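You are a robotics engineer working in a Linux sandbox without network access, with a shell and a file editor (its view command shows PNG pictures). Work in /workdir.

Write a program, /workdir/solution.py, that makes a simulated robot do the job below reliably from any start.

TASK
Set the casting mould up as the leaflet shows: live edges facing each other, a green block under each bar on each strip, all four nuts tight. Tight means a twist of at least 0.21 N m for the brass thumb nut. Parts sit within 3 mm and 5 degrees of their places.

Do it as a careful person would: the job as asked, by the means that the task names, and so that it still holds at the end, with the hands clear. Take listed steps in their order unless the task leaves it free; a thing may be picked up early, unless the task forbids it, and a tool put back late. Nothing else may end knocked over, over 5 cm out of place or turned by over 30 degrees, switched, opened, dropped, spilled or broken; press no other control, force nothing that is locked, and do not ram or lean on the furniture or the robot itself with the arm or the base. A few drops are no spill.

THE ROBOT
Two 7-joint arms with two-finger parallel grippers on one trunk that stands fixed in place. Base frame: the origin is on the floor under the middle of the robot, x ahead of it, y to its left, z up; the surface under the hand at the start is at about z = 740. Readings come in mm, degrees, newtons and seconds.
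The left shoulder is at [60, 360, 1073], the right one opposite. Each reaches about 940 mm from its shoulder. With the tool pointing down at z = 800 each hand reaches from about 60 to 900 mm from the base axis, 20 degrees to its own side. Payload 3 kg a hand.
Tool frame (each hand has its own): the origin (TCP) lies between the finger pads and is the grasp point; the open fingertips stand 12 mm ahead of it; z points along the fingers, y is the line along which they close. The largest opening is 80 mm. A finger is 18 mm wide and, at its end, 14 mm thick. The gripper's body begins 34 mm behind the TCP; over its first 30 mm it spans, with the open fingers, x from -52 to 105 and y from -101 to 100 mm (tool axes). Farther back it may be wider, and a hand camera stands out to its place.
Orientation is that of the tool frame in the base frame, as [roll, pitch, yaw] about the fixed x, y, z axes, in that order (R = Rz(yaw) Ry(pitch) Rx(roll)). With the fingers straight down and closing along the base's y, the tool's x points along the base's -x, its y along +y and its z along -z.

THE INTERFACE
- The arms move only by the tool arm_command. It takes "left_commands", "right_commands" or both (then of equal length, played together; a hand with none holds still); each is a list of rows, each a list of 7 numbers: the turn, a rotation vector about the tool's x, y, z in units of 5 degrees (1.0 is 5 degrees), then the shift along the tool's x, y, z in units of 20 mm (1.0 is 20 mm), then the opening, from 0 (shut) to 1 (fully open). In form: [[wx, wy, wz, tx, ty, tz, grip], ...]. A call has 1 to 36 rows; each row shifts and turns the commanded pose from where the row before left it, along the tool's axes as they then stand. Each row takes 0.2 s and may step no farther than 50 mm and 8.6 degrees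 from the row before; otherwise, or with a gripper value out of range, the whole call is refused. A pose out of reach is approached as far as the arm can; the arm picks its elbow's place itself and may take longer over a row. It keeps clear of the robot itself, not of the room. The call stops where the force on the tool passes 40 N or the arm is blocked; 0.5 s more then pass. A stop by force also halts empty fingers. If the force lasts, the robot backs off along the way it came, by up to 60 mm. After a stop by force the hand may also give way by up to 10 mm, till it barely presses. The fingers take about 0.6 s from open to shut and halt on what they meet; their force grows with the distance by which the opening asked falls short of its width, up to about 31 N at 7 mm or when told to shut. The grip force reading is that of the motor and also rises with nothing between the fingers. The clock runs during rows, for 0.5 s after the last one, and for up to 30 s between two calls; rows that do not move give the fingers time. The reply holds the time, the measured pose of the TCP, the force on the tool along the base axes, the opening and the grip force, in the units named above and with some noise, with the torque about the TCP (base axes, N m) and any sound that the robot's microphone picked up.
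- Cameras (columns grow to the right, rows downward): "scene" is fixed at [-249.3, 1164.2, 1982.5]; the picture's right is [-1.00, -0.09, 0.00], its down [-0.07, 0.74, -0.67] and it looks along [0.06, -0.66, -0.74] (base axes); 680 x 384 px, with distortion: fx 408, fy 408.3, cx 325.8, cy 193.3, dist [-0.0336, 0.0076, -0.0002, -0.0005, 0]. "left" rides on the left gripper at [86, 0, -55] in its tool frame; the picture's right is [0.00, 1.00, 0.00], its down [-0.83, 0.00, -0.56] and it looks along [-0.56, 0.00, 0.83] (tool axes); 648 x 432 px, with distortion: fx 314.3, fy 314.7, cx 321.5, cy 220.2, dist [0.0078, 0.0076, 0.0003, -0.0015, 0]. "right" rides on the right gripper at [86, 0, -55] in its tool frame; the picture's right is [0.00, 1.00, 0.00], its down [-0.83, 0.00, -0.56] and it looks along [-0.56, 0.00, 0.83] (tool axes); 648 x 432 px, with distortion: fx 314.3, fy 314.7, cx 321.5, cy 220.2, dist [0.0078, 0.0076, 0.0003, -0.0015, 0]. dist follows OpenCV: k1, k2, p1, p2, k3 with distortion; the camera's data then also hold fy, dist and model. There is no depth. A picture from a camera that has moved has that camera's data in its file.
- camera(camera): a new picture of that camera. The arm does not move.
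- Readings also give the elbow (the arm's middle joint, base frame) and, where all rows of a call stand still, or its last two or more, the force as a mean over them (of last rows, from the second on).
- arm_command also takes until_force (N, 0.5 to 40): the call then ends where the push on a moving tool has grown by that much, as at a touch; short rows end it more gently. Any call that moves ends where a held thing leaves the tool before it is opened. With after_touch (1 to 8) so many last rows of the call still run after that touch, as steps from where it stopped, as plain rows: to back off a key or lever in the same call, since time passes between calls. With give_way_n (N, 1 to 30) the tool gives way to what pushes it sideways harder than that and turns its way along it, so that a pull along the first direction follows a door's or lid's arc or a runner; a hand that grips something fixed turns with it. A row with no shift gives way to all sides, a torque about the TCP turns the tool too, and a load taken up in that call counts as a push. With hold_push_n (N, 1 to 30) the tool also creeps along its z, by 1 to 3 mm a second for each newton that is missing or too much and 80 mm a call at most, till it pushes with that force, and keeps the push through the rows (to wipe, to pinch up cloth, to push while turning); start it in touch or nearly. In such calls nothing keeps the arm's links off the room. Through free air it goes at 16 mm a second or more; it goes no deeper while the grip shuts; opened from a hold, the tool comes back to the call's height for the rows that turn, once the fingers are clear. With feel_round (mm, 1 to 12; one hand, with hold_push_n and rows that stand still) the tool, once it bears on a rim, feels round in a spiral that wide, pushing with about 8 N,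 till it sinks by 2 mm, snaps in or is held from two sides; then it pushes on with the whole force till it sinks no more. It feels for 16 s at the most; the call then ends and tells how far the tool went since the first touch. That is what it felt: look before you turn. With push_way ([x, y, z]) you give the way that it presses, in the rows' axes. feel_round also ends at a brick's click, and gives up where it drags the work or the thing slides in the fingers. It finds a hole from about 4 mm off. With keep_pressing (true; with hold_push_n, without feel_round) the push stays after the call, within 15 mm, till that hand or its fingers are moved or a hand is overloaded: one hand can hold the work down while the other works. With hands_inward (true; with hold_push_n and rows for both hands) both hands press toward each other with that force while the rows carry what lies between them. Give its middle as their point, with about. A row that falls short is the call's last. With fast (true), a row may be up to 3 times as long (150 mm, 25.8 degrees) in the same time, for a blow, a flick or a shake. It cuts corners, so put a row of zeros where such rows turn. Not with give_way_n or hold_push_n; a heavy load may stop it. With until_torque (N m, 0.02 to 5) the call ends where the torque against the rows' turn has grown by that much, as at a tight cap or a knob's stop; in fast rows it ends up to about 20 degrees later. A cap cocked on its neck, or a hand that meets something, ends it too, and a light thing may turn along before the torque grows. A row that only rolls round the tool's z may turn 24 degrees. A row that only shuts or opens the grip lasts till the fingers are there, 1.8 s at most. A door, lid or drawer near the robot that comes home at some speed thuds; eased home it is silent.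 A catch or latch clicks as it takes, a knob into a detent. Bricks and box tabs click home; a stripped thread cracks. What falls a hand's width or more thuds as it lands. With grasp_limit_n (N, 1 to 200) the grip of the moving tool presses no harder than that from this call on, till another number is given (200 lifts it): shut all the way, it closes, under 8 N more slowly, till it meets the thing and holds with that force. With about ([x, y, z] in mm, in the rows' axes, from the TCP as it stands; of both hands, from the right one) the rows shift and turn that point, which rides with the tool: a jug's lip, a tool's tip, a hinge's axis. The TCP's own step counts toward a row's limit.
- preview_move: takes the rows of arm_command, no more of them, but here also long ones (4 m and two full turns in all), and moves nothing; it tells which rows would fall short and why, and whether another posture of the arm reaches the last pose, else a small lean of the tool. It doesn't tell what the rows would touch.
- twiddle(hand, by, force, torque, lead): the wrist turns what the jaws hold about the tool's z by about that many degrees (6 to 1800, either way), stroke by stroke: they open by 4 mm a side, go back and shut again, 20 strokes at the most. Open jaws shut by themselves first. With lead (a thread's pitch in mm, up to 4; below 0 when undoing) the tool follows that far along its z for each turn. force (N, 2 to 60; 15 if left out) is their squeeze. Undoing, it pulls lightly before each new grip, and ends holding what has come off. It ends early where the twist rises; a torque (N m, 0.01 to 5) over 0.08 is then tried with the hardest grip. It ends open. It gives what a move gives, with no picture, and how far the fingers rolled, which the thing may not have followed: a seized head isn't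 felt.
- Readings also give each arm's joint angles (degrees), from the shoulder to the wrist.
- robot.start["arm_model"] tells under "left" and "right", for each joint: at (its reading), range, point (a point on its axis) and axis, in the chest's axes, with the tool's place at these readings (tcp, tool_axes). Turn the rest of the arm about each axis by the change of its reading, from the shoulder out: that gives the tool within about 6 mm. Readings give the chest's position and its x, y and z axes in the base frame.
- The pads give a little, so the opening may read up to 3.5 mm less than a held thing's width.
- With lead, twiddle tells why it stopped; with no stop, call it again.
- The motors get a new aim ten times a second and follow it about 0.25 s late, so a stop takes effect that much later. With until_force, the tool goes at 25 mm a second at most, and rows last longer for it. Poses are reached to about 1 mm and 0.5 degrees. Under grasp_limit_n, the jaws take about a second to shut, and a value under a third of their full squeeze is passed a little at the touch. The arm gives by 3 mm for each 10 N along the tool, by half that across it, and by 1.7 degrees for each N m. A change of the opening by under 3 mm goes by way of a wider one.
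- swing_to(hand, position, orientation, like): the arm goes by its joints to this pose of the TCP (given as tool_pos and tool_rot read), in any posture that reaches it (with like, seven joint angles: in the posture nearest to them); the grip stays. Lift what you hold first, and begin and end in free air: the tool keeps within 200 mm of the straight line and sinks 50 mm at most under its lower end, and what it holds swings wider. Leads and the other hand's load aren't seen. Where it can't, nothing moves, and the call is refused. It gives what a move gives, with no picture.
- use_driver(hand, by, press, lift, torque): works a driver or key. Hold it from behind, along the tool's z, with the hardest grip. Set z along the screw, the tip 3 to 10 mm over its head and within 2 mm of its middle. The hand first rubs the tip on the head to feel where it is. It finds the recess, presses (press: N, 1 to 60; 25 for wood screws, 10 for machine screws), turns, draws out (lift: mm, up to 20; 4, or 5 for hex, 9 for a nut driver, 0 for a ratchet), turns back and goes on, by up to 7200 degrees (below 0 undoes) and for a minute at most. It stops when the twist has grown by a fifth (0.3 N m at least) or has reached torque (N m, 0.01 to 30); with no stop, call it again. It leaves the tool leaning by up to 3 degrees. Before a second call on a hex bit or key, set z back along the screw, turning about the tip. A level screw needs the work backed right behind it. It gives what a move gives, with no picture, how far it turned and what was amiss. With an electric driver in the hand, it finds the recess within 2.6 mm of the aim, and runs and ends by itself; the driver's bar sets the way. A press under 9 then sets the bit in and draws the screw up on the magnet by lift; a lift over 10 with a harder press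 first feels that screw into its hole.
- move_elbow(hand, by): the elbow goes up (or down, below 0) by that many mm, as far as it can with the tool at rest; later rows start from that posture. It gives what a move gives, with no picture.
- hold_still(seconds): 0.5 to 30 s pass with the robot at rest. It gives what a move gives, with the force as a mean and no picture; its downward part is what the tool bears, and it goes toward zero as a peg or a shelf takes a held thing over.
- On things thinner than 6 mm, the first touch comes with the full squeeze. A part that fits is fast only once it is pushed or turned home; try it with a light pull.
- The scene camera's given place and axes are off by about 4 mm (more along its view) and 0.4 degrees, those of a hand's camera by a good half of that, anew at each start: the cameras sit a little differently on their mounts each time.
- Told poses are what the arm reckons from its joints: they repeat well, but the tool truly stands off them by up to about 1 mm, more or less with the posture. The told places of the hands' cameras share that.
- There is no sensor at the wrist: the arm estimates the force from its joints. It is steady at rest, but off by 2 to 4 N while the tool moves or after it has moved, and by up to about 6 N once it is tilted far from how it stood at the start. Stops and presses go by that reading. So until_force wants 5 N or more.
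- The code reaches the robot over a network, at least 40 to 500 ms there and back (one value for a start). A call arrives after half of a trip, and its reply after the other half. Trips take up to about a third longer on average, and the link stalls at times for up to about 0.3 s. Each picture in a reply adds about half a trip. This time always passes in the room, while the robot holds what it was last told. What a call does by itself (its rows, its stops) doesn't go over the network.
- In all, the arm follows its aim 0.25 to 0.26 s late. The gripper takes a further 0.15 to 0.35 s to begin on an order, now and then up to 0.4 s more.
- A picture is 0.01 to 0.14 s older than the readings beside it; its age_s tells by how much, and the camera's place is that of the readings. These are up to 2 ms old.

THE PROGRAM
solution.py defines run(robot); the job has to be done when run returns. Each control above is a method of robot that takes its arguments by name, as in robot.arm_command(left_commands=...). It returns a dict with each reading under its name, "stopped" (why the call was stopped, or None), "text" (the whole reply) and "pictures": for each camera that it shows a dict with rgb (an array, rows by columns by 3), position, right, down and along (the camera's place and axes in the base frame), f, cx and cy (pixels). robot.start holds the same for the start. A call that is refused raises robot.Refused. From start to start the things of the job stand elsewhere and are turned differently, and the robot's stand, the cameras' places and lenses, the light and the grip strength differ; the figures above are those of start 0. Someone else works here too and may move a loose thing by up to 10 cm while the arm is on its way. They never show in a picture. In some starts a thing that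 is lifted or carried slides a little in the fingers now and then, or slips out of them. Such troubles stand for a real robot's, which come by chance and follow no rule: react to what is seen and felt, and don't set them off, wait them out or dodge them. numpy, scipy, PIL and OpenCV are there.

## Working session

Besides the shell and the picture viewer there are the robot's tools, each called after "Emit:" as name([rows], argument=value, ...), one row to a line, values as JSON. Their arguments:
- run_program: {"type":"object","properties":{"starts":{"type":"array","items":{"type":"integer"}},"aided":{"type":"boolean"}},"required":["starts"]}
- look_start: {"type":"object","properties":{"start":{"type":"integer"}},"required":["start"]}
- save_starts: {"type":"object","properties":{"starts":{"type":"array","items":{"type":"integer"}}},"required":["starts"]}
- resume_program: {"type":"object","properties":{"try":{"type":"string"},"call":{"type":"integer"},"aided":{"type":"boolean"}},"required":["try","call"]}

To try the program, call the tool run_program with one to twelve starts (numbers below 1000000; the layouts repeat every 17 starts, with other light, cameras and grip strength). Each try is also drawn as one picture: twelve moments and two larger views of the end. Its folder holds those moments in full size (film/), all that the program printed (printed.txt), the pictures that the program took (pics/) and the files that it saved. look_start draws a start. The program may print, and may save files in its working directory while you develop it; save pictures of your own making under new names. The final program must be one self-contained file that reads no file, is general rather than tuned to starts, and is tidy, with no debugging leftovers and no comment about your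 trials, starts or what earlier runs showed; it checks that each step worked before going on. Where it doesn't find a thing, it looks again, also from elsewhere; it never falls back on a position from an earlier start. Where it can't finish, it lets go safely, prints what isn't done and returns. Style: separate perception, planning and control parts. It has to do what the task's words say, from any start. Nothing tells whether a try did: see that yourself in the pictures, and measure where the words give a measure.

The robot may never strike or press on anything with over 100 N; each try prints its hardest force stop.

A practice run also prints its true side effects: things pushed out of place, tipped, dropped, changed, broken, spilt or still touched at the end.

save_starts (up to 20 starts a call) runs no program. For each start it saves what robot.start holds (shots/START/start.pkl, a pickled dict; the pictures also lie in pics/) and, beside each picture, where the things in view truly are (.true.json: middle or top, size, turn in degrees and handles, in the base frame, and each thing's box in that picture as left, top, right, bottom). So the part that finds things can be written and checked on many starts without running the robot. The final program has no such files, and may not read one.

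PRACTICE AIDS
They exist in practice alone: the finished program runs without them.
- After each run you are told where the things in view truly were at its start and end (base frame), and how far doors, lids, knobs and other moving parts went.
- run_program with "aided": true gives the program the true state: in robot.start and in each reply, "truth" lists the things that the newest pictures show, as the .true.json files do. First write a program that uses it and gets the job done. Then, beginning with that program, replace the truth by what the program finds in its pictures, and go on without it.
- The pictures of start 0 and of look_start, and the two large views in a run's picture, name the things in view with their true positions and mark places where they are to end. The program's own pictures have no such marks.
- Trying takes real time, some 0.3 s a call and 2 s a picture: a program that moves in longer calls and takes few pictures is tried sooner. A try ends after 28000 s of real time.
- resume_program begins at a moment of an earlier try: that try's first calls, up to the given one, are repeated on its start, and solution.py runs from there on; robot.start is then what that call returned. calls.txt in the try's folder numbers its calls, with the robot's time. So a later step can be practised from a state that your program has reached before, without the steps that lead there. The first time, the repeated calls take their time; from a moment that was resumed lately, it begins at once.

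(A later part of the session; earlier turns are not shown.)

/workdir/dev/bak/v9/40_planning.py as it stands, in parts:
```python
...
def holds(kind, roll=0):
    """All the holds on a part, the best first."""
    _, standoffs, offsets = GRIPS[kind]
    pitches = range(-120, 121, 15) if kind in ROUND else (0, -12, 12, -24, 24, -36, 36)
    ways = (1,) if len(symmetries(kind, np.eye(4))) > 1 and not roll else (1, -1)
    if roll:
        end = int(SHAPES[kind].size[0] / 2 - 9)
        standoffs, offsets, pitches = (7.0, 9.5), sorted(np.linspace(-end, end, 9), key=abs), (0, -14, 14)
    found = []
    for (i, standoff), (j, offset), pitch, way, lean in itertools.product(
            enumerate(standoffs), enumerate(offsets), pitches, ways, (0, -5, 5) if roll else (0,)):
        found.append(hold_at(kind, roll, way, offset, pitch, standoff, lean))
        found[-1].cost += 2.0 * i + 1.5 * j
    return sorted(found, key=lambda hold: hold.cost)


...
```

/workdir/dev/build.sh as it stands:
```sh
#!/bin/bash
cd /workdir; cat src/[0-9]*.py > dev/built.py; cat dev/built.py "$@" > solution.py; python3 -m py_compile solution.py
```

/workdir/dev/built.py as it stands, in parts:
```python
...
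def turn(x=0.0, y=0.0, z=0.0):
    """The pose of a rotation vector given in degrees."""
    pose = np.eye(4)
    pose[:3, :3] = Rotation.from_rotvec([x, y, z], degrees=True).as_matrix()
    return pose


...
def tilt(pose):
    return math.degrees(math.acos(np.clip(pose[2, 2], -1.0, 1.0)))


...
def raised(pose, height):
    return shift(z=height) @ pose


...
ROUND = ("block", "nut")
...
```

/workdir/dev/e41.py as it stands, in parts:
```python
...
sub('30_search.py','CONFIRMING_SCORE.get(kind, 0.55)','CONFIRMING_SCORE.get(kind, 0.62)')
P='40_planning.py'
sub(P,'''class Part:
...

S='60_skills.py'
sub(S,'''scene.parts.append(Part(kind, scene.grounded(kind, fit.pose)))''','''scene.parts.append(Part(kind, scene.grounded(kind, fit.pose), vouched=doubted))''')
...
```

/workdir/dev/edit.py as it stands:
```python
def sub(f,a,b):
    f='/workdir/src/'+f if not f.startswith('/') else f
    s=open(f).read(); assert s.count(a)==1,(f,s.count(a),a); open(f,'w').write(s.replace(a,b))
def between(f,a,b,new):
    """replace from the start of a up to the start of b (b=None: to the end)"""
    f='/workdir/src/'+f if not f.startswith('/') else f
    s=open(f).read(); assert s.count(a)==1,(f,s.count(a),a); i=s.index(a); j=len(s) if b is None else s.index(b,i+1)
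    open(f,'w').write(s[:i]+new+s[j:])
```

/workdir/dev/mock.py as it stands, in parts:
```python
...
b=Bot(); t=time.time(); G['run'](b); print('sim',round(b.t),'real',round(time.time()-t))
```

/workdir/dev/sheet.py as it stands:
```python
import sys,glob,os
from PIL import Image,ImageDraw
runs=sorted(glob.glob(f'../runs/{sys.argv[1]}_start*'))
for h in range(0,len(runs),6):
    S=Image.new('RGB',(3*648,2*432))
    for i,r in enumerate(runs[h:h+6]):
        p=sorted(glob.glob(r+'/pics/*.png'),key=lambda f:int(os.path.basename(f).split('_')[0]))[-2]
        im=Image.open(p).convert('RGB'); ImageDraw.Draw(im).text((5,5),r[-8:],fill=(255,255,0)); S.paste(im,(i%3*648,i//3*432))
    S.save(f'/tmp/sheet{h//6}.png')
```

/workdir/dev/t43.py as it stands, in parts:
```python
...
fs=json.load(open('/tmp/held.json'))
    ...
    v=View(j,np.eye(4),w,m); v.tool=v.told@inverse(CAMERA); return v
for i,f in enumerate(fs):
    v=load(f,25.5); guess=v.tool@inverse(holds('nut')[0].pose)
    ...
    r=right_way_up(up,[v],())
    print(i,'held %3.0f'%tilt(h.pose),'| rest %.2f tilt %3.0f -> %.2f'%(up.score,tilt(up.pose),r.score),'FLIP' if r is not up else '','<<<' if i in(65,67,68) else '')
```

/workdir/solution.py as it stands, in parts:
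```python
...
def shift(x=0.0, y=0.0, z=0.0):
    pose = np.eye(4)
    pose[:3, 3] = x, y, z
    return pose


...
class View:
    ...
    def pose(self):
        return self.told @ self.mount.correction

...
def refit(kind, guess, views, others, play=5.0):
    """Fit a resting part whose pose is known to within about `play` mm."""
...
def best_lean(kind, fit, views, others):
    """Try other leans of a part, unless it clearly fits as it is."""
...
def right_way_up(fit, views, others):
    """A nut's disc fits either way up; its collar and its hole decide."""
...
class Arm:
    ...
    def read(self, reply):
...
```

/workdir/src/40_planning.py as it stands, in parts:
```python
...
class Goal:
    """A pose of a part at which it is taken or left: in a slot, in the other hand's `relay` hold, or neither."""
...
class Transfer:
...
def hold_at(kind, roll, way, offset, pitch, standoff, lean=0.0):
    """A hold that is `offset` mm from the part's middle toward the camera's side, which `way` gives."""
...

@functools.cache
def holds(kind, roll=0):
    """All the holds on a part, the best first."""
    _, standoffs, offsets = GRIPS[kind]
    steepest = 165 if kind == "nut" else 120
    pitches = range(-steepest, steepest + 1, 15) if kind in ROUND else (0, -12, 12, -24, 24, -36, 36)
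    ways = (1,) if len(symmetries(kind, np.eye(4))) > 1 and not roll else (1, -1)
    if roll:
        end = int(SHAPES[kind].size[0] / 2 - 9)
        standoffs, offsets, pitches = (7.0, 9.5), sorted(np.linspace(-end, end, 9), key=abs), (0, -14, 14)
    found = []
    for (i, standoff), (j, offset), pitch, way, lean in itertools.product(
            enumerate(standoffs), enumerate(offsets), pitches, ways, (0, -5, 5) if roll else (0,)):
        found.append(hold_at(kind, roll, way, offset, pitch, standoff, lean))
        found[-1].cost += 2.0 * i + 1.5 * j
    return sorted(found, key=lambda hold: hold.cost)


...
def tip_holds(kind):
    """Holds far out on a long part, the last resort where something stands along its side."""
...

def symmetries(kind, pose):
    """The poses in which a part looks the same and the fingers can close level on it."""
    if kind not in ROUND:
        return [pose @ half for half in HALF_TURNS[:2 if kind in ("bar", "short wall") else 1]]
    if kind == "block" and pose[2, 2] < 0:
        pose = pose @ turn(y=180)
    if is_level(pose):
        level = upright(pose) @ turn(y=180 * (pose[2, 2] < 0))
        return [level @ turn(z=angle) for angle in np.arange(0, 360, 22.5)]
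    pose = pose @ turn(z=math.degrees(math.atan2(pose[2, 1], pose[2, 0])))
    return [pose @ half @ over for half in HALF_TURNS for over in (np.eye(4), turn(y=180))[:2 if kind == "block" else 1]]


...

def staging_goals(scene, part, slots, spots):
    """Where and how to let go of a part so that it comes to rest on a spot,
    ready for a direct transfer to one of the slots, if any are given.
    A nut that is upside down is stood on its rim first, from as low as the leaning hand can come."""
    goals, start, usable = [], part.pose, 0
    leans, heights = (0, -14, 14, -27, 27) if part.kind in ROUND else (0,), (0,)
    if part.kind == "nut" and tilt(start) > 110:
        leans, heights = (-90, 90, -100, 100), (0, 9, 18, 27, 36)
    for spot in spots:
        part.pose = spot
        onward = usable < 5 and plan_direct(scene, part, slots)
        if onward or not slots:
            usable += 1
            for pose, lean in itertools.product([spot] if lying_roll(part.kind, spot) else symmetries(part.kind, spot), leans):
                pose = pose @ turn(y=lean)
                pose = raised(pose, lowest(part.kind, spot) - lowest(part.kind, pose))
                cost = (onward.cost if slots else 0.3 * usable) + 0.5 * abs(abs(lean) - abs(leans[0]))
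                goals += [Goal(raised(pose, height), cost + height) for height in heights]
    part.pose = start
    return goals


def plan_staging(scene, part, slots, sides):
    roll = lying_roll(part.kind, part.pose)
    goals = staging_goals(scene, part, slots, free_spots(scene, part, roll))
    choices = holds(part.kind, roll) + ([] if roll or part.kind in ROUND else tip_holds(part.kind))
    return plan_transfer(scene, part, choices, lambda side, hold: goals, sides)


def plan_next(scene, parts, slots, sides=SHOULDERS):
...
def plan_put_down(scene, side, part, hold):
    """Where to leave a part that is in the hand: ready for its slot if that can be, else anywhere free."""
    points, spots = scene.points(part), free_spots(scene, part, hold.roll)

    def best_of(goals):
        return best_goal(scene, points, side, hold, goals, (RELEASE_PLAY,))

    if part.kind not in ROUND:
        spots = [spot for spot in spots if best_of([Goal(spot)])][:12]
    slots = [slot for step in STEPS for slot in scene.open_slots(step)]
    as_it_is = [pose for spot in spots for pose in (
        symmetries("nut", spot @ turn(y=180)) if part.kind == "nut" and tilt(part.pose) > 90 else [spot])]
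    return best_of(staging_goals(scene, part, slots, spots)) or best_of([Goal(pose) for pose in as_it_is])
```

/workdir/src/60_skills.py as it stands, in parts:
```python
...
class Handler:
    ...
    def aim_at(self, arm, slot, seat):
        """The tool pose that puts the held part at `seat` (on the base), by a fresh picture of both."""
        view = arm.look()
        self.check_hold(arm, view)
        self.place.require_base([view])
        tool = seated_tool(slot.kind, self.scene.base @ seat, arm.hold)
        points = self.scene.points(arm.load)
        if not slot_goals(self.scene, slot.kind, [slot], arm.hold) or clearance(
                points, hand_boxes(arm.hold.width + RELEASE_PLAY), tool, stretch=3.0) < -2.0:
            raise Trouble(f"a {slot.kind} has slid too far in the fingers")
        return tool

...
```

```bash
cd /workdir/dev; python3 - <<'E'
from edit import *
sub('40_planning.py','''    steepest = 165 if kind == "nut" else 120
    pitches = range(-steepest, steepest + 1, 15) if kind in ROUND else (0, -12, 12, -24, 24, -36, 36)''','''    pitches = range(-120, 121, 15) if kind in ROUND else (0, -12, 12, -24, 24, -36, 36)''')
sub('40_planning.py','''def symmetries(kind, pose):''','''@functools.cache
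def rim_holds():
    """Holds with the very tips of a leaning hand on a nut that lies flat with its collar up."""
    return [hold_at("nut", 0, 1, 0, way * pitch, standoff)
            for standoff in (12.0, 13.5, 15.0) for pitch in (135, 140, 145) for way in (1, -1)]


def symmetries(kind, pose):''')
sub('40_planning.py','''    choices = holds(part.kind, roll) + ([] if roll or part.kind in ROUND else tip_holds(part.kind))
''','''    choices = holds(part.kind, roll) + ([] if roll or part.kind in ROUND else tip_holds(part.kind))
    if is_upside_down(part):
        choices += rim_holds()
''')
sub('40_planning.py','''def staging_goals(scene,''','''def is_upside_down(part):
    return part.kind == "nut" and tilt(part.pose) > 110


def staging_goals(scene,''')
sub('40_planning.py','''    if part.kind == "nut" and tilt(start) > 110:
''','''    if is_upside_down(part):
''')
sub('40_planning.py','''    as_it_is = [pose for spot in spots for pose in (
        symmetries("nut", spot @ turn(y=180)) if part.kind == "nut" and tilt(part.pose) > 90 else [spot])]
    return best_of(staging_goals(scene, part, slots, spots)) or best_of([Goal(pose) for pose in as_it_is])''','''    as_it_is = [pose for spot in spots for pose in (
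        symmetries("nut", raised(spot, 5.0) @ turn(y=180)) if is_upside_down(part) else [spot])]
    return best_of(staging_goals(scene, part, slots, spots)) or best_of([Goal(pose) for pose in as_it_is])''')
E
./build.sh; (timeout 40 python3 t44.py 13 > /tmp/m1.txt 2>&1 &  timeout 40 python3 t44.py 15 > /tmp/m2.txt 2>&1; wait); cat /tmp/m1.txt /tmp/m2.txt; sed -n '/^def hand_boxes/,/^def [a-z_]*(.*$/p;/^def clearance/,/^def [a-z_]*(.*$/p' ../src/40_planning.py
```

```text
13 left put (array([ 440., -212.,  762.]), 180, 0) 0.9s
13 right put (array([ 412., -256.,  762.]), 180, 0) 0.7s
13  flat [644.  68. 748.] None 1.2s
13  flat [648.  16. 748.] None 1.2s
13  flat [ 544. -212.  756.] ('right', 45, array([ 492., -212.,  764.]), 100, 35) 3.2s
15 left put (array([460.,  80., 752.]), 180, 0) 0.7s
15 right put (array([ 460., -368.,  762.]), 180, 0) 0.7s
15  flat [432. -76. 748.] ('left', 45, array([ 532., -308.,  764.]), 100, 35) 2.8s
15  flat [436.  36. 748.] ('right', 45, array([ 532., -308.,  764.]), 100, 35) 3.7s
15  flat [ 532. -308.  756.] ('right', 45, array([ 532., -308.,  764.]), 100, 35) 3.0s
def hand_boxes(opening, load=None):
    """The gripper as boxes in the tool frame, with the box around a held (kind, pose)."""
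    boxes = [finger_boxes(opening), HAND_BOXES]
    if load:
        corners = transform(load[1], np.vstack([solid.corners for solid in SHAPES[load[0]].solids]))
        low, high = corners.min(axis=0), corners.max(axis=0)
        boxes.append(np.r_[(low + high) / 2, (high - low) / 2][None])
    return np.vstack(boxes)


def clearance(points, boxes, pose, stretch=1.0):
def clearance(points, boxes, pose, stretch=1.0):
    """The least gap between the boxes and the points or the table; gaps along z count `stretch` times."""
    corners = transform(pose, box_corners(boxes).reshape(-1, 3))
    low, high = corners.min(axis=0), corners.max(axis=0)
    for axis in (1, 0, 2):
        points = points[np.abs(points[:, axis] - (low + high)[axis] / 2) < (high - low)[axis] / 2 + 20]
    near = transform(inverse(pose), points)
    x, y, z = (np.abs(near[:, axis] - boxes[:, axis, None]) - boxes[:, 3 + axis, None] for axis in range(3))
    return min(np.maximum(np.maximum(x, y), stretch * z).min(initial=20.0), stretch * (low[2] - TABLE_Z))


def route(points, side, start, twist, goal, boxes):
```

```bash
cd /workdir/dev; python3 - <<'E'
from edit import *
sub('60_skills.py','has slid too far in the fingers','has slid or turned too far in the fingers')
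s=open('t43.py').read()
s=s[:s.index("    print(i,'held")]+"""    st=refit('nut',up.pose@shift(z=5)@turn(y=180),[v],(),3.0); st=best_lean('nut',st,[v],()); b=right_way_up(st,[v],())
    res.append((i,round(tilt(h.pose)),r is not up,round(tilt(up.pose)),round(tilt(b.pose))))
print('held flips',[x[0] for x in res if x[1]>90],'rest flips',[x[0] for x in res if x[2]],'stay flipped',[x[0] for x in res if x[4]>90])
"""
open('t43.py','w').write(s.replace("for i,f in enumerate(fs):","res=[]\nfor i,f in list(enumerate(fs))[::2]+[(65,fs[65]),(67,fs[67])]:"))
E
./build.sh; (timeout 60 python3 mock.py 13 > /tmp/m1.txt 2>&1 &  timeout 45 python3 t43.py > /tmp/m2.txt 2>&1; wait); cat /tmp/m1.txt /tmp/m2.txt; mkdir -p bak/v10; cp ../solution.py bak/v10/solution_final.py; cp ../src/*.py bak/v10/; diff bak/v9/solution_final.py ../solution.py
```

```text
Twist of the nuts in N m: 0.00, 0.00, 0.00, 0.00
The mould is set up, but not every nut could be shown to be tight.
sim 929 real 21
held flips [68, 65, 67] rest flips [65, 67] stay flipped [54, 67]
826a827,836
> def right_way_up(fit, views, others):
>     """A nut's disc fits either way up; its collar and its hole decide."""
>     def merit(fit):
>         return fit.support + 0.4 * math.log(fit.count + 1)
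> 
>     start = fit.pose @ shift(z=5.0) @ turn(y=180)
>     over = judged("nut", fit_shape("nut", start, views, (1.5, 1.5, 2, 2, 3, 0.01), 2.0, others), views, others)
>     return over if merit(over) > merit(fit) + 0.07 else fit
> 
> 
929c939
<     return best
---
>     return right_way_up(best, [view], others) if kind == "nut" else best
1476a1487,1493
> @functools.cache
> def rim_holds():
>     """Holds with the very tips of a leaning hand on a nut that lies flat with its collar up."""
>     return [hold_at("nut", 0, 1, 0, way * pitch, standoff)
>             for standoff in (12.0, 13.5, 15.0) for pitch in (135, 140, 145) for way in (1, -1)]
> 
> 
1659a1677,1680
> def is_upside_down(part):
>     return part.kind == "nut" and tilt(part.pose) > 110
> 
> 
1662c1683,1684
<     ready for a direct transfer to one of the slots, if any are given."""
---
>     ready for a direct transfer to one of the slots, if any are given.
>     A nut that is upside down is stood on its rim first, from as low as the leaning hand can come."""
1664,1666c1686,1688
<     leans = (0, -14, 14, -27, 27) if part.kind in ROUND else (0,)
<     if part.kind == "nut" and tilt(start) > 110:
<         leans = (-90, 90, -100, 100)
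---
>     leans, heights = (0, -14, 14, -27, 27) if part.kind in ROUND else (0,), (0,)
>     if is_upside_down(part):
>         leans, heights = (-90, 90, -100, 100), (0, 9, 18, 27, 36)
1675c1697,1698
<                 goals.append(Goal(pose, (onward.cost if slots else 0.3 * usable) + 0.5 * abs(abs(lean) - abs(leans[0]))))
---
>                 cost = (onward.cost if slots else 0.3 * usable) + 0.5 * abs(abs(lean) - abs(leans[0]))
>                 goals += [Goal(raised(pose, height), cost + height) for height in heights]
1683a1707,1708
>     if is_upside_down(part):
>         choices += rim_holds()
1712c1737,1739
<     return best_of(staging_goals(scene, part, slots, spots)) or best_of([Goal(spot) for spot in spots])
---
>     as_it_is = [pose for spot in spots for pose in (
>         symmetries("nut", raised(spot, 5.0) @ turn(y=180)) if is_upside_down(part) else [spot])]
>     return best_of(staging_goals(scene, part, slots, spots)) or best_of([Goal(pose) for pose in as_it_is])
2072a2100,2101
>             if part.kind == "nut" and not part.slot and not scene.stud_of(part):
>                 fit = right_way_up(fit, views, scene.things(part))
2227c2256
<             raise Trouble(f"a {slot.kind} has slid too far in the fingers")
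---
>             raise Trouble(f"a {slot.kind} has slid or turned too far in the fingers")
2399c2428
< MOST_TRIES_IN_VAIN = 16
---
> MOST_TRIES_IN_VAIN = 30
```

Emit:
run_program(starts=[140,134,124,125,126,127,128,129,130,131], aided=false)

```text
start 140: the program ran to its end; ended at 1344 s after 821 calls; force stops 0; side effects: none; picture: runs/036_start140/film.png
truly, at the start (base frame, mm): mould base middle [826.0, 1.0, 787.0], turned -90.0 degrees; long mould wall middle [893.0, 215.0, 770.0], turned 179.0 degrees; short mould wall middle [725.0, 315.0, 770.0], turned -180.0 degrees; red live-edge strip middle [664.0, -58.0, 752.0], turned -76.0 degrees; hold-down bar middle [840.0, -367.0, 755.0], turned -180.0 degrees; long mould wall middle [800.0, 255.0, 770.0], turned 0.0 degrees; short mould wall middle [703.0, 433.0, 761.0], turned 8.0 degrees; yellow live-edge strip middle [840.0, -298.0, 761.0], turned -180.0 degrees; hold-down bar middle [840.0, -425.0, 755.0], turned -180.0 degrees; pressure block middle [674.0, -187.0, 755.0], turned 127.0 degrees; pressure block middle [824.0, -235.0, 760.0], turned 117.0 degrees; pressure block middle [753.0, -234.0, 760.0], turned -85.0 degrees; pressure block middle [618.0, -449.0, 751.0], turned 21.0 degrees; brass thumb nut middle [666.0, 137.0, 747.0], turned -131.0 degrees; brass thumb nut middle [723.0, 368.0, 756.0], turned -87.0 degrees; brass thumb nut middle [843.0, 292.0, 756.0], turned 74.0 degrees
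truly, at the end (base frame, mm): mould base middle [699.0, 2.0, 787.0], turned -90.0 degrees; long mould wall middle [643.0, 2.0, 773.0], turned 90.0 degrees; short mould wall middle [700.0, -104.0, 773.0], turned -180.0 degrees; red live-edge strip middle [669.0, 3.0, 770.0], turned 89.0 degrees; hold-down bar middle [700.0, -53.0, 810.0], turned -180.0 degrees; long mould wall middle [755.0, 2.0, 773.0], turned -90.0 degrees; short mould wall middle [699.0, 109.0, 773.0], turned 0.0 degrees; yellow live-edge strip middle [729.0, 3.0, 770.0], turned -90.0 degrees; hold-down bar middle [699.0, 57.0, 810.0], turned -180.0 degrees; pressure block middle [732.0, 57.0, 793.0], turned 9.0 degrees; pressure block middle [733.0, -52.0, 793.0], turned 71.0 degrees; pressure block middle [665.0, 57.0, 793.0], turned -131.0 degrees; pressure block middle [666.0, -53.0, 793.0], turned -24.0 degrees; brass thumb nut middle [776.0, -53.0, 823.0], turned -164.0 degrees; brass thumb nut middle [622.0, -53.0, 823.0], turned 152.0 degrees; brass thumb nut middle [776.0, 58.0, 823.0], turned 73.0 degrees
the base doesn't show where it was
a nut is not where it was
Twist of the nuts in N m: 0.54, 0.65, 0.58, 0.57
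The mould is set up and all four nuts are tight.

start 134: the program ran to its end; ended at 1357 s after 800 calls; force stops 0; side effects: none; picture: runs/036_start134/film.png
truly, at the start (base frame, mm): mould base middle [582.0, -76.0, 787.0], turned -93.0 degrees; long mould wall middle [498.0, 391.0, 761.0], turned 3.0 degrees; short mould wall middle [415.0, 57.0, 761.0], turned -82.0 degrees; red live-edge strip middle [590.0, -278.0, 761.0], turned -180.0 degrees; hold-down bar middle [590.0, -417.0, 755.0], turned -180.0 degrees; long mould wall middle [550.0, 205.0, 770.0], turned 0.0 degrees; short mould wall middle [696.0, 326.0, 770.0], turned -17.0 degrees; yellow live-edge strip middle [590.0, -348.0, 761.0], turned -180.0 degrees; hold-down bar middle [590.0, -475.0, 755.0], turned -180.0 degrees; pressure block middle [369.0, -256.0, 751.0], turned -158.0 degrees; pressure block middle [454.0, -446.0, 760.0], turned -98.0 degrees; pressure block middle [438.0, -208.0, 751.0], turned 173.0 degrees; pressure block middle [366.0, -325.0, 751.0], turned -174.0 degrees; brass thumb nut middle [692.0, 101.0, 753.0], turned -7.0 degrees; brass thumb nut middle [509.0, 136.0, 757.0], turned 15.0 degrees; brass thumb nut middle [408.0, 174.0, 759.0], turned -12.0 degrees
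truly, at the end (base frame, mm): mould base middle [581.0, -75.0, 787.0], turned -92.0 degrees; long mould wall middle [637.0, -77.0, 773.0], turned -92.0 degrees; short mould wall middle [577.0, -181.0, 773.0], turned 177.0 degrees; red live-edge strip middle [551.0, -75.0, 770.0], turned 87.0 degrees; hold-down bar middle [579.0, -131.0, 810.0], turned 178.0 degrees; long mould wall middle [525.0, -72.0, 773.0], turned 88.0 degrees; short mould wall middle [586.0, 31.0, 773.0], turned -2.0 degrees; yellow live-edge strip middle [612.0, -77.0, 770.0], turned -92.0 degrees; hold-down bar middle [583.0, -20.0, 810.0], turned -2.0 degrees; pressure block middle [612.0, -131.0, 793.0], turned 180.0 degrees; pressure block middle [617.0, -22.0, 793.0], turned 128.0 degrees; pressure block middle [544.0, -129.0, 793.0], turned 163.0 degrees; brass thumb nut middle [655.0, -133.0, 823.0], turned 177.0 degrees; brass thumb nut middle [501.0, -127.0, 823.0], turned -107.0 degrees; brass thumb nut middle [660.0, -23.0, 823.0], turned 14.0 degrees; brass thumb nut middle [506.0, -17.0, 823.0], turned -74.0 degrees
the left arm was stopped: stopped in row 7 (left hand): the held thing left the tool; the commanded pose is now the measured one
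there is no way to take a bar
there is no way to take a bar
there is no way to take a bar
there is no way to take a bar
there is no way to take a bar
the fingers missed a nut
a nut is not where it was
the right arm was stopped: stopped in row 1 (right hand): the held thing left the tool; the commanded pose is now the measured one
there is no way to take a nut
Twist of the nuts in N m: 0.42, 0.52, 0.64, 0.56
The mould is set up and all four nuts are tight.

start 124: the program ran to its end; ended at 1371 s after 849 calls; force stops 0; side effects: none; picture: runs/036_start124/film.png
truly, at the start (base frame, mm): mould base middle [573.0, 130.0, 787.0], turned 107.0 degrees; long mould wall middle [550.0, 345.0, 770.0], turned -180.0 degrees; short mould wall middle [736.0, 502.0, 766.0], turned 10.0 degrees; red live-edge strip middle [590.0, -78.0, 761.0], turned -180.0 degrees; hold-down bar middle [590.0, -217.0, 755.0], turned -180.0 degrees; long mould wall middle [550.0, 405.0, 770.0], turned 0.0 degrees; short mould wall middle [611.0, 623.0, 761.0], turned -162.0 degrees; yellow live-edge strip middle [590.0, -148.0, 761.0], turned -180.0 degrees; hold-down bar middle [590.0, -275.0, 755.0], turned -180.0 degrees; pressure block middle [346.0, -251.0, 751.0], turned -55.0 degrees; pressure block middle [432.0, -108.0, 760.0], turned -99.0 degrees; pressure block middle [433.0, -186.0, 760.0], turned -143.0 degrees; pressure block middle [361.0, -154.0, 751.0], turned -169.0 degrees; brass thumb nut middle [480.0, 590.0, 747.0], turned -72.0 degrees; brass thumb nut middle [389.0, 471.0, 749.0], turned 135.0 degrees; brass thumb nut middle [564.0, 471.0, 756.0], turned 135.0 degrees
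truly, at the end (base frame, mm): mould base middle [572.0, 130.0, 787.0], turned 108.0 degrees; long mould wall middle [518.0, 114.0, 773.0], turned 108.0 degrees; short mould wall middle [540.0, 231.0, 773.0], turned 17.0 degrees; red live-edge strip middle [543.0, 122.0, 770.0], turned 107.0 degrees; hold-down bar middle [556.0, 183.0, 810.0], turned -163.0 degrees; long mould wall middle [625.0, 147.0, 773.0], turned -72.0 degrees; short mould wall middle [604.0, 29.0, 773.0], turned 18.0 degrees; yellow live-edge strip middle [601.0, 139.0, 770.0], turned -72.0 degrees; hold-down bar middle [588.0, 77.0, 810.0], turned -162.0 degrees; pressure block middle [588.0, 193.0, 793.0], turned 80.0 degrees; pressure block middle [523.0, 172.0, 793.0], turned 13.0 degrees; brass thumb nut middle [482.0, 296.0, 747.0], turned -89.0 degrees; brass thumb nut middle [629.0, 206.0, 823.0], turned 7.0 degrees; brass thumb nut middle [482.0, 159.0, 823.0], turned 143.0 degrees; brass thumb nut middle [516.0, 55.0, 823.0], turned 7.0 degrees; wall parts board middle [550.0, 435.0, 748.0], turned -90.0 degrees
a block doesn't sit right
the left arm was stopped: stopped in row 12 (left hand): the held thing left the tool; the commanded pose is now the measured one
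there is no way to take a nut
there is no way to take a nut
there is no way to take a nut
there is no way to take a nut
there is no way to take a nut
there is no way to take a nut
there is no way to take a nut
there is no way to take a nut
there is no way to take a nut
there is no way to take a nut
there is no way to take a nut
there is no way to take a nut
there is no way to take a nut
there is no way to take a nut
there is no way to take a nut
there is no way to take a nut
there is no way to take a nut
there is no way to take a nut
there is no way to take a nut
there is no way to take a nut
there is no way to take a nut
there is no way to take a nut
there is no way to take a nut
there is no way to take a nut
there is no way to take a nut
there is no way to take a nut
there is no way to take a nut
there is no way to take a nut
there is no way to take a nut
there is no way to take a nut
there is no way to take a nut
Twist of the nuts in N m: 0.42, 0.33
Not done, still to be placed or tightened: nut, nut

start 125: the program ran to its end; ended at 1290 s after 718 calls; force stops 0; side effects: none; picture: runs/036_start125/film.png
truly, at the start (base frame, mm): mould base middle [436.0, 73.0, 787.0], turned 158.0 degrees; long mould wall middle [450.0, 295.0, 770.0], turned 180.0 degrees; short mould wall middle [536.0, 532.0, 767.0], turned -86.0 degrees; red live-edge strip middle [477.0, -137.0, 761.0], turned -5.0 degrees; hold-down bar middle [490.0, -267.0, 755.0], turned -180.0 degrees; long mould wall middle [450.0, 355.0, 770.0], turned 0.0 degrees; short mould wall middle [331.0, 582.0, 761.0], turned 122.0 degrees; yellow live-edge strip middle [514.0, -219.0, 761.0], turned -2.0 degrees; hold-down bar middle [506.0, -312.0, 755.0], turned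 -5.0 degrees; pressure block middle [315.0, -206.0, 760.0], turned -37.0 degrees; pressure block middle [281.0, -265.0, 751.0], turned 94.0 degrees; pressure block middle [369.0, -264.0, 760.0], turned 142.0 degrees; pressure block middle [335.0, -160.0, 760.0], turned -72.0 degrees; brass thumb nut middle [624.0, 459.0, 747.0], turned 124.0 degrees; brass thumb nut middle [269.0, 388.0, 747.0], turned 117.0 degrees; brass thumb nut middle [273.0, 439.0, 747.0], turned -159.0 degrees
truly, at the end (base frame, mm): mould base middle [435.0, 76.0, 787.0], turned 158.0 degrees; long mould wall middle [415.0, 24.0, 773.0], turned 158.0 degrees; short mould wall middle [533.0, 35.0, 773.0], turned -112.0 degrees; red live-edge strip middle [425.0, 48.0, 770.0], turned 158.0 degrees; hold-down bar middle [384.0, 96.0, 810.0], turned -112.0 degrees; long mould wall middle [456.0, 128.0, 773.0], turned -22.0 degrees; short mould wall middle [337.0, 115.0, 773.0], turned 68.0 degrees; yellow live-edge strip middle [446.0, 104.0, 770.0], turned -22.0 degrees; hold-down bar middle [487.0, 55.0, 810.0], turned 68.0 degrees; pressure block middle [372.0, 64.0, 793.0], turned -37.0 degrees; pressure block middle [473.0, 23.0, 793.0], turned 162.0 degrees; pressure block middle [499.0, 88.0, 793.0], turned -174.0 degrees; pressure block middle [396.0, 129.0, 793.0], turned -72.0 degrees; brass thumb nut middle [412.0, 168.0, 824.0], turned -102.0 degrees; brass thumb nut middle [457.0, -16.0, 823.0], turned -110.0 degrees; brass thumb nut middle [355.0, 25.0, 823.0], turned -55.0 degrees
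the fingers have lost a nut on its stud
Twist of the nuts in N m: 0.73, 0.68, 0.72, 0.65
The mould is set up and all four nuts are tight.

start 126: the program ran to its end; ended at 3522 s after 2247 calls; force stops 0; side effects: none; picture: runs/036_start126/film.png
truly, at the start (base frame, mm): mould base middle [530.0, 80.0, 787.0], turned 167.0 degrees; long mould wall middle [550.0, 295.0, 770.0], turned 180.0 degrees; short mould wall middle [526.0, 424.0, 770.0], turned -53.0 degrees; red live-edge strip middle [478.0, -108.0, 761.0], turned 10.0 degrees; hold-down bar middle [590.0, -267.0, 755.0], turned -180.0 degrees; long mould wall middle [550.0, 355.0, 770.0], turned 0.0 degrees; short mould wall middle [776.0, 469.0, 761.0], turned -29.0 degrees; yellow live-edge strip middle [590.0, -198.0, 761.0], turned -180.0 degrees; hold-down bar middle [590.0, -325.0, 755.0], turned -180.0 degrees; pressure block middle [621.0, -76.0, 751.0], turned 115.0 degrees; pressure block middle [447.0, -244.0, 760.0], turned 102.0 degrees; pressure block middle [365.0, -197.0, 751.0], turned 0.0 degrees; pressure block middle [635.0, -126.0, 760.0], turned 126.0 degrees; brass thumb nut middle [467.0, 503.0, 756.0], turned -17.0 degrees; brass thumb nut middle [428.0, 591.0, 747.0], turned -78.0 degrees; brass thumb nut middle [587.0, 529.0, 747.0], turned 47.0 degrees
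truly, at the end (base frame, mm): mould base middle [530.0, 80.0, 787.0], turned 167.0 degrees; long mould wall middle [518.0, 25.0, 773.0], turned 167.0 degrees; short mould wall middle [427.0, 104.0, 773.0], turned -103.0 degrees; red live-edge strip middle [523.0, 50.0, 770.0], turned 167.0 degrees; hold-down bar middle [584.0, 68.0, 810.0], turned -103.0 degrees; long mould wall middle [543.0, 135.0, 773.0], turned -13.0 degrees; short mould wall middle [633.0, 56.0, 773.0], turned -103.0 degrees; yellow live-edge strip middle [536.0, 110.0, 770.0], turned -13.0 degrees; hold-down bar middle [477.0, 92.0, 810.0], turned -103.0 degrees; pressure block middle [484.0, 125.0, 793.0], turned 93.0 degrees; pressure block middle [576.0, 35.0, 793.0], turned 125.0 degrees; pressure block middle [468.0, 60.0, 793.0], turned 46.0 degrees; pressure block middle [591.0, 100.0, 793.0], turned 171.0 degrees; brass thumb nut middle [493.0, 167.0, 823.0], turned -124.0 degrees; brass thumb nut middle [428.0, 591.0, 747.0], turned -78.0 degrees; brass thumb nut middle [601.0, 143.0, 824.0], turned 112.0 degrees
no nut is in sight
no nut is in sight
no nut is in sight
no nut is in sight
no nut is in sight
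no nut is in sight
no nut is in sight
no nut is in sight
no nut is in sight
no nut is in sight
no nut is in sight
no nut is in sight
no nut is in sight
no nut is in sight
no nut is in sight
no nut is in sight
no nut is in sight
no nut is in sight
no nut is in sight
no nut is in sight
no nut is in sight
no nut is in sight
no nut is in sight
no nut is in sight
no nut is in sight
no nut is in sight
no nut is in sight
no nut is in sight
no nut is in sight
no nut is in sight
Twist of the nuts in N m: 0.23, 0.48
Not done, still to be placed or tightened: nut, nut

start 127: the program ran to its end; ended at 1166 s after 742 calls; force stops 0; side effects: none; picture: runs/036_start127/film.png
truly, at the start (base frame, mm): mould base middle [519.0, 34.0, 787.0], turned 95.0 degrees; long mould wall middle [550.0, 245.0, 770.0], turned -180.0 degrees; short mould wall middle [596.0, 450.0, 770.0], turned 52.0 degrees; red live-edge strip middle [590.0, -178.0, 761.0], turned -180.0 degrees; hold-down bar middle [590.0, -317.0, 755.0], turned -180.0 degrees; long mould wall middle [550.0, 305.0, 770.0], turned 0.0 degrees; short mould wall middle [625.0, 365.0, 770.0], turned -180.0 degrees; yellow live-edge strip middle [590.0, -248.0, 761.0], turned -180.0 degrees; hold-down bar middle [534.0, -364.0, 755.0], turned -5.0 degrees; pressure block middle [377.0, -71.0, 751.0], turned -14.0 degrees; pressure block middle [381.0, -215.0, 752.0], turned 88.0 degrees; pressure block middle [346.0, -308.0, 751.0], turned 20.0 degrees; pressure block middle [384.0, -354.0, 751.0], turned -33.0 degrees; brass thumb nut middle [476.0, 490.0, 747.0], turned 91.0 degrees; brass thumb nut middle [482.0, 432.0, 756.0], turned -156.0 degrees; brass thumb nut middle [377.0,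 397.0, 747.0], turned -82.0 degrees
truly, at the end (base frame, mm): mould base middle [518.0, 31.0, 787.0], turned 93.0 degrees; long mould wall middle [462.0, 27.0, 773.0], turned 93.0 degrees; short mould wall middle [524.0, -76.0, 773.0], turned -177.0 degrees; red live-edge strip middle [488.0, 29.0, 770.0], turned 93.0 degrees; hold-down bar middle [515.0, 86.0, 810.0], turned 3.0 degrees; long mould wall middle [574.0, 33.0, 773.0], turned -87.0 degrees; short mould wall middle [512.0, 136.0, 773.0], turned -177.0 degrees; yellow live-edge strip middle [548.0, 33.0, 770.0], turned -86.0 degrees; hold-down bar middle [521.0, -24.0, 810.0], turned 3.0 degrees; pressure block middle [487.0, -25.0, 793.0], turned -61.0 degrees; pressure block middle [482.0, 84.0, 793.0], turned -63.0 degrees; pressure block middle [548.0, 88.0, 793.0], turned 155.0 degrees; pressure block middle [555.0, -20.0, 793.0], turned -79.0 degrees; brass thumb nut middle [444.0, -28.0, 823.0], turned 7.0 degrees; brass thumb nut middle [592.0, 90.0, 823.0], turned -59.0 degrees; brass thumb nut middle [438.0, 81.0, 824.0], turned -97.0 degrees
the hand met something on its way down to a yellow strip
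a yellow strip is not where it was
the left arm was stopped: stopped in row 2 (left hand): the held thing left the tool; the commanded pose is now the measured one
a block doesn't sit right
Twist of the nuts in N m: 0.53, 0.54, 0.45, 0.38
The mould is set up and all four nuts are tight.

start 128: the program ran to its end; ended at 1107 s after 677 calls; force stops 0; side effects: none; picture: runs/036_start128/film.png
truly, at the start (base frame, mm): mould base middle [553.0, 175.0, 787.0], turned -92.0 degrees; long mould wall middle [550.0, 395.0, 770.0], turned -180.0 degrees; short mould wall middle [618.0, 663.0, 761.0], turned -107.0 degrees; red live-edge strip middle [590.0, -28.0, 761.0], turned -180.0 degrees; hold-down bar middle [590.0, -167.0, 755.0], turned -180.0 degrees; long mould wall middle [550.0, 455.0, 770.0], turned 0.0 degrees; short mould wall middle [692.0, 495.0, 770.0], turned 4.0 degrees; yellow live-edge strip middle [590.0, -98.0, 761.0], turned -180.0 degrees; hold-down bar middle [590.0, -225.0, 755.0], turned -180.0 degrees; pressure block middle [405.0, 76.0, 751.0], turned -103.0 degrees; pressure block middle [355.0, 52.0, 751.0], turned 94.0 degrees; brass thumb nut middle [519.0, 677.0, 747.0], turned -141.0 degrees; brass thumb nut middle [394.0, 357.0, 749.0], turned 1.0 degrees; brass thumb nut middle [652.0, 554.0, 756.0], turned 158.0 degrees; brass thumb nut middle [728.0, 539.0, 747.0], turned -161.0 degrees; wall parts board middle [550.0, 485.0, 748.0], turned -90.0 degrees
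truly, at the end (base frame, mm): mould base middle [552.0, 174.0, 787.0], turned -92.0 degrees; long mould wall middle [496.0, 176.0, 773.0], turned 88.0 degrees; short mould wall middle [549.0, 69.0, 773.0], turned 178.0 degrees; red live-edge strip middle [522.0, 175.0, 770.0], turned 88.0 degrees; hold-down bar middle [553.0, 230.0, 810.0], turned 178.0 degrees; long mould wall middle [609.0, 172.0, 773.0], turned -92.0 degrees; short mould wall middle [556.0, 280.0, 773.0], turned -2.0 degrees; yellow live-edge strip middle [582.0, 173.0, 770.0], turned -92.0 degrees; hold-down bar middle [551.0, 120.0, 810.0], turned -2.0 degrees; pressure block middle [517.0, 121.0, 793.0], turned -141.0 degrees; pressure block middle [584.0, 119.0, 793.0], turned -12.0 degrees; brass thumb nut middle [477.0, 232.0, 823.0], turned 102.0 degrees; brass thumb nut middle [627.0, 117.0, 823.0], turned 45.0 degrees; brass thumb nut middle [631.0, 227.0, 823.0], turned 140.0 degrees; brass thumb nut middle [473.0, 122.0, 823.0], turned 94.0 degrees; wall parts board middle [550.0, 485.0, 748.0], turned -90.0 degrees
a long wall doesn't sit right
Twist of the nuts in N m: 0.46, 0.31, 0.50, 0.59
The mould is set up and all four nuts are tight.

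start 129: the program ran to its end; ended at 1263 s after 677 calls; force stops 0; side effects: none; picture: runs/036_start129/film.png
truly, at the start (base frame, mm): mould base middle [484.0, 194.0, 787.0], turned -92.0 degrees; long mould wall middle [273.0, 428.0, 761.0], turned -89.0 degrees; short mould wall middle [572.0, 567.0, 770.0], turned 120.0 degrees; red live-edge strip middle [490.0, -28.0, 761.0], turned -180.0 degrees; hold-down bar middle [490.0, -167.0, 755.0], turned -180.0 degrees; long mould wall middle [450.0, 455.0, 770.0], turned 0.0 degrees; short mould wall middle [391.0, 661.0, 761.0], turned -97.0 degrees; yellow live-edge strip middle [490.0, -98.0, 761.0], turned -180.0 degrees; hold-down bar middle [490.0, -225.0, 755.0], turned -180.0 degrees; brass thumb nut middle [452.0, 573.0, 756.0], turned 146.0 degrees; brass thumb nut middle [669.0, 541.0, 747.0], turned -74.0 degrees; brass thumb nut middle [442.0, 731.0, 747.0], turned 91.0 degrees; timber parts board middle [450.0, -125.0, 744.0], turned -90.0 degrees; wall parts board middle [450.0, 485.0, 748.0], turned -90.0 degrees; pink polishing cloth middle [697.0, -152.0, 765.0], its own corners [[726.0, -251.0, 747.0], [639.0, -210.0, 747.0], [641.0, -59.0, 751.0], [721.0, -92.0, 745.0]], 30% lying open; laundry basket middle [740.0, -155.0, 790.0], turned -90.0 degrees
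truly, at the end (base frame, mm): mould base middle [484.0, 193.0, 787.0], turned -93.0 degrees; long mould wall middle [427.0, 197.0, 773.0], turned 87.0 degrees; short mould wall middle [477.0, 87.0, 773.0], turned 177.0 degrees; red live-edge strip middle [454.0, 194.0, 770.0], turned 87.0 degrees; hold-down bar middle [486.0, 248.0, 810.0], turned -3.0 degrees; long mould wall middle [540.0, 190.0, 773.0], turned -93.0 degrees; short mould wall middle [488.0, 299.0, 773.0], turned 177.0 degrees; yellow live-edge strip middle [513.0, 191.0, 770.0], turned -93.0 degrees; hold-down bar middle [481.0, 138.0, 810.0], turned -3.0 degrees; pressure block middle [448.0, 140.0, 793.0], turned -23.0 degrees; pressure block middle [520.0, 246.0, 793.0], turned -2.0 degrees; pressure block middle [453.0, 250.0, 793.0], turned 117.0 degrees; pressure block middle [514.0, 136.0, 793.0], turned -136.0 degrees; brass thumb nut middle [564.0, 243.0, 823.0], turned -39.0 degrees; brass thumb nut middle [557.0, 134.0, 823.0], turned -159.0 degrees; brass thumb nut middle [404.0, 142.0, 823.0], turned 167.0 degrees
the fingers missed a block
a block is not where it was
a block is not where it was
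Twist of the nuts in N m: 0.54, 0.67, 0.60, 0.67
The mould is set up and all four nuts are tight.

start 130: the program ran to its end; ended at 1310 s after 694 calls; force stops 0; side effects: none; picture: runs/036_start130/film.png
truly, at the start (base frame, mm): mould base middle [458.0, 99.0, 787.0], turned -91.0 degrees; long mould wall middle [301.0, 134.0, 761.0], turned 76.0 degrees; short mould wall middle [277.0, 434.0, 761.0], turned 92.0 degrees; red live-edge strip middle [490.0, -128.0, 761.0], turned -180.0 degrees; hold-down bar middle [490.0, -267.0, 755.0], turned -180.0 degrees; long mould wall middle [601.0, 106.0, 761.0], turned 90.0 degrees; short mould wall middle [592.0, 429.0, 770.0], turned 159.0 degrees; yellow live-edge strip middle [490.0, -198.0, 761.0], turned -180.0 degrees; hold-down bar middle [490.0, -325.0, 755.0], turned -180.0 degrees; pressure block middle [341.0, -154.0, 760.0], turned 100.0 degrees; brass thumb nut middle [462.0, 352.0, 756.0], turned 106.0 degrees; brass thumb nut middle [407.0, 528.0, 747.0], turned -22.0 degrees; brass thumb nut middle [483.0, 439.0, 756.0], turned 65.0 degrees; brass thumb nut middle [458.0, 303.0, 756.0], turned 4.0 degrees; timber parts board middle [450.0, -225.0, 744.0], turned -90.0 degrees; pink polishing cloth middle [697.0, -252.0, 765.0], its own corners [[726.0, -351.0, 747.0], [639.0, -310.0, 747.0], [641.0, -159.0, 751.0], [721.0, -191.0, 745.0]], 30% lying open
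truly, at the end (base frame, mm): mould base middle [457.0, 99.0, 787.0], turned -91.0 degrees; long mould wall middle [401.0, 101.0, 773.0], turned 89.0 degrees; short mould wall middle [459.0, 205.0, 773.0], turned -1.0 degrees; red live-edge strip middle [427.0, 99.0, 770.0], turned 89.0 degrees; hold-down bar middle [458.0, 154.0, 810.0], turned 179.0 degrees; long mould wall middle [514.0, 98.0, 773.0], turned -91.0 degrees; short mould wall middle [455.0, -7.0, 773.0], turned 179.0 degrees; yellow live-edge strip middle [487.0, 98.0, 770.0], turned -91.0 degrees; hold-down bar middle [457.0, 44.0, 810.0], turned -1.0 degrees; pressure block middle [426.0, 154.0, 793.0], turned -67.0 degrees; pressure block middle [491.0, 43.0, 793.0], turned -142.0 degrees; pressure block middle [423.0, 45.0, 793.0], turned -148.0 degrees; pressure block middle [493.0, 153.0, 793.0], turned -154.0 degrees; brass thumb nut middle [535.0, 152.0, 823.0], turned 125.0 degrees; brass thumb nut middle [381.0, 155.0, 823.0], turned -73.0 degrees; brass thumb nut middle [533.0, 42.0, 823.0], turned 41.0 degrees
the left arm was stopped: stopped in row 1 (left hand): the held thing left the tool; the commanded pose is now the measured one
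Twist of the nuts in N m: 0.48, 0.42, 0.44, 0.36
The mould is set up and all four nuts are tight.

start 131: the program ran to its end; ended at 1102 s after 681 calls; force stops 0; side effects: none; picture: runs/036_start131/film.png
truly, at the start (base frame, mm): mould base middle [472.0, 28.0, 787.0], turned -90.0 degrees; long mould wall middle [450.0, 245.0, 770.0], turned -180.0 degrees; red live-edge strip middle [490.0, -178.0, 761.0], turned -180.0 degrees; hold-down bar middle [490.0, -317.0, 755.0], turned -180.0 degrees; long mould wall middle [434.0, 414.0, 770.0], turned 90.0 degrees; short mould wall middle [637.0, 428.0, 766.0], turned 6.0 degrees; yellow live-edge strip middle [467.0, -257.0, 761.0], turned -173.0 degrees; hold-down bar middle [490.0, -375.0, 755.0], turned -180.0 degrees; pressure block middle [334.0, -154.0, 760.0], turned 44.0 degrees; pressure block middle [303.0, -28.0, 751.0], turned 52.0 degrees; pressure block middle [281.0, -302.0, 751.0], turned 163.0 degrees; pressure block middle [359.0, -388.0, 760.0], turned -175.0 degrees; brass thumb nut middle [297.0, 54.0, 747.0], turned 29.0 degrees; brass thumb nut middle [589.0, 493.0, 747.0], turned -66.0 degrees; brass thumb nut middle [387.0, 500.0, 747.0], turned 114.0 degrees; wall parts board middle [450.0, 335.0, 748.0], turned -90.0 degrees
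truly, at the end (base frame, mm): mould base middle [473.0, 16.0, 787.0], turned -95.0 degrees; long mould wall middle [529.0, 10.0, 773.0], turned -95.0 degrees; short mould wall middle [464.0, -91.0, 773.0], turned 175.0 degrees; red live-edge strip middle [443.0, 17.0, 770.0], turned 85.0 degrees; hold-down bar middle [469.0, -40.0, 810.0], turned -5.0 degrees; long mould wall middle [417.0, 20.0, 773.0], turned 85.0 degrees; short mould wall middle [483.0, 121.0, 773.0], turned -5.0 degrees; yellow live-edge strip middle [503.0, 14.0, 770.0], turned -94.0 degrees; hold-down bar middle [478.0, 71.0, 810.0], turned -5.0 degrees; pressure block middle [502.0, -43.0, 793.0], turned -46.0 degrees; pressure block middle [436.0, -36.0, 793.0], turned -176.0 degrees; brass thumb nut middle [545.0, -46.0, 823.0], turned -101.0 degrees; brass thumb nut middle [391.0, -32.0, 823.0], turned -13.0 degrees; brass thumb nut middle [555.0, 63.0, 823.0], turned -166.0 degrees; brass thumb nut middle [401.0, 77.0, 823.0], turned -71.0 degrees; wall parts board middle [450.0, 335.0, 748.0], turned -90.0 degrees
a red strip is not where it was
the left arm was stopped: stopped in row 3 (left hand): the held thing left the tool; the commanded pose is now the measured one
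Twist of the nuts in N m: 0.77, 0.52, 0.63, 0.62
The mould is set up and all four nuts are tight.
```

```bash
cd /workdir/dev; timeout 30 python3 sheet.py 036; ls /tmp/sheet*.png; python3 - <<'E'
from PIL import Image
import glob,os
W=Image.new('RGB',(648*3,432*2))
for r,s in enumerate(('124','126')):
    fs=sorted([f for f in glob.glob(f'../runs/036_start{s}/pics/*.png') if 'scene' not in f],key=lambda f:int(os.path.basename(f).split('_')[0]))
    pick=fs[-3:] if s=='124' else [f for f in fs[-16:] if 'left' in f][:8:3]
    print(s,[os.path.basename(f) for f in pick])
    for c,f in enumerate(pick): W.paste(Image.open(f),(648*c,432*r))
W.save('/tmp/fail.png')
E
```

```text
/tmp/sheet0.png
/tmp/sheet1.png
124 ['896_left.png', '901_left.png', '904_left.png']
126 ['2269_left.png', '2278_left.png', '2306_left.png']
```

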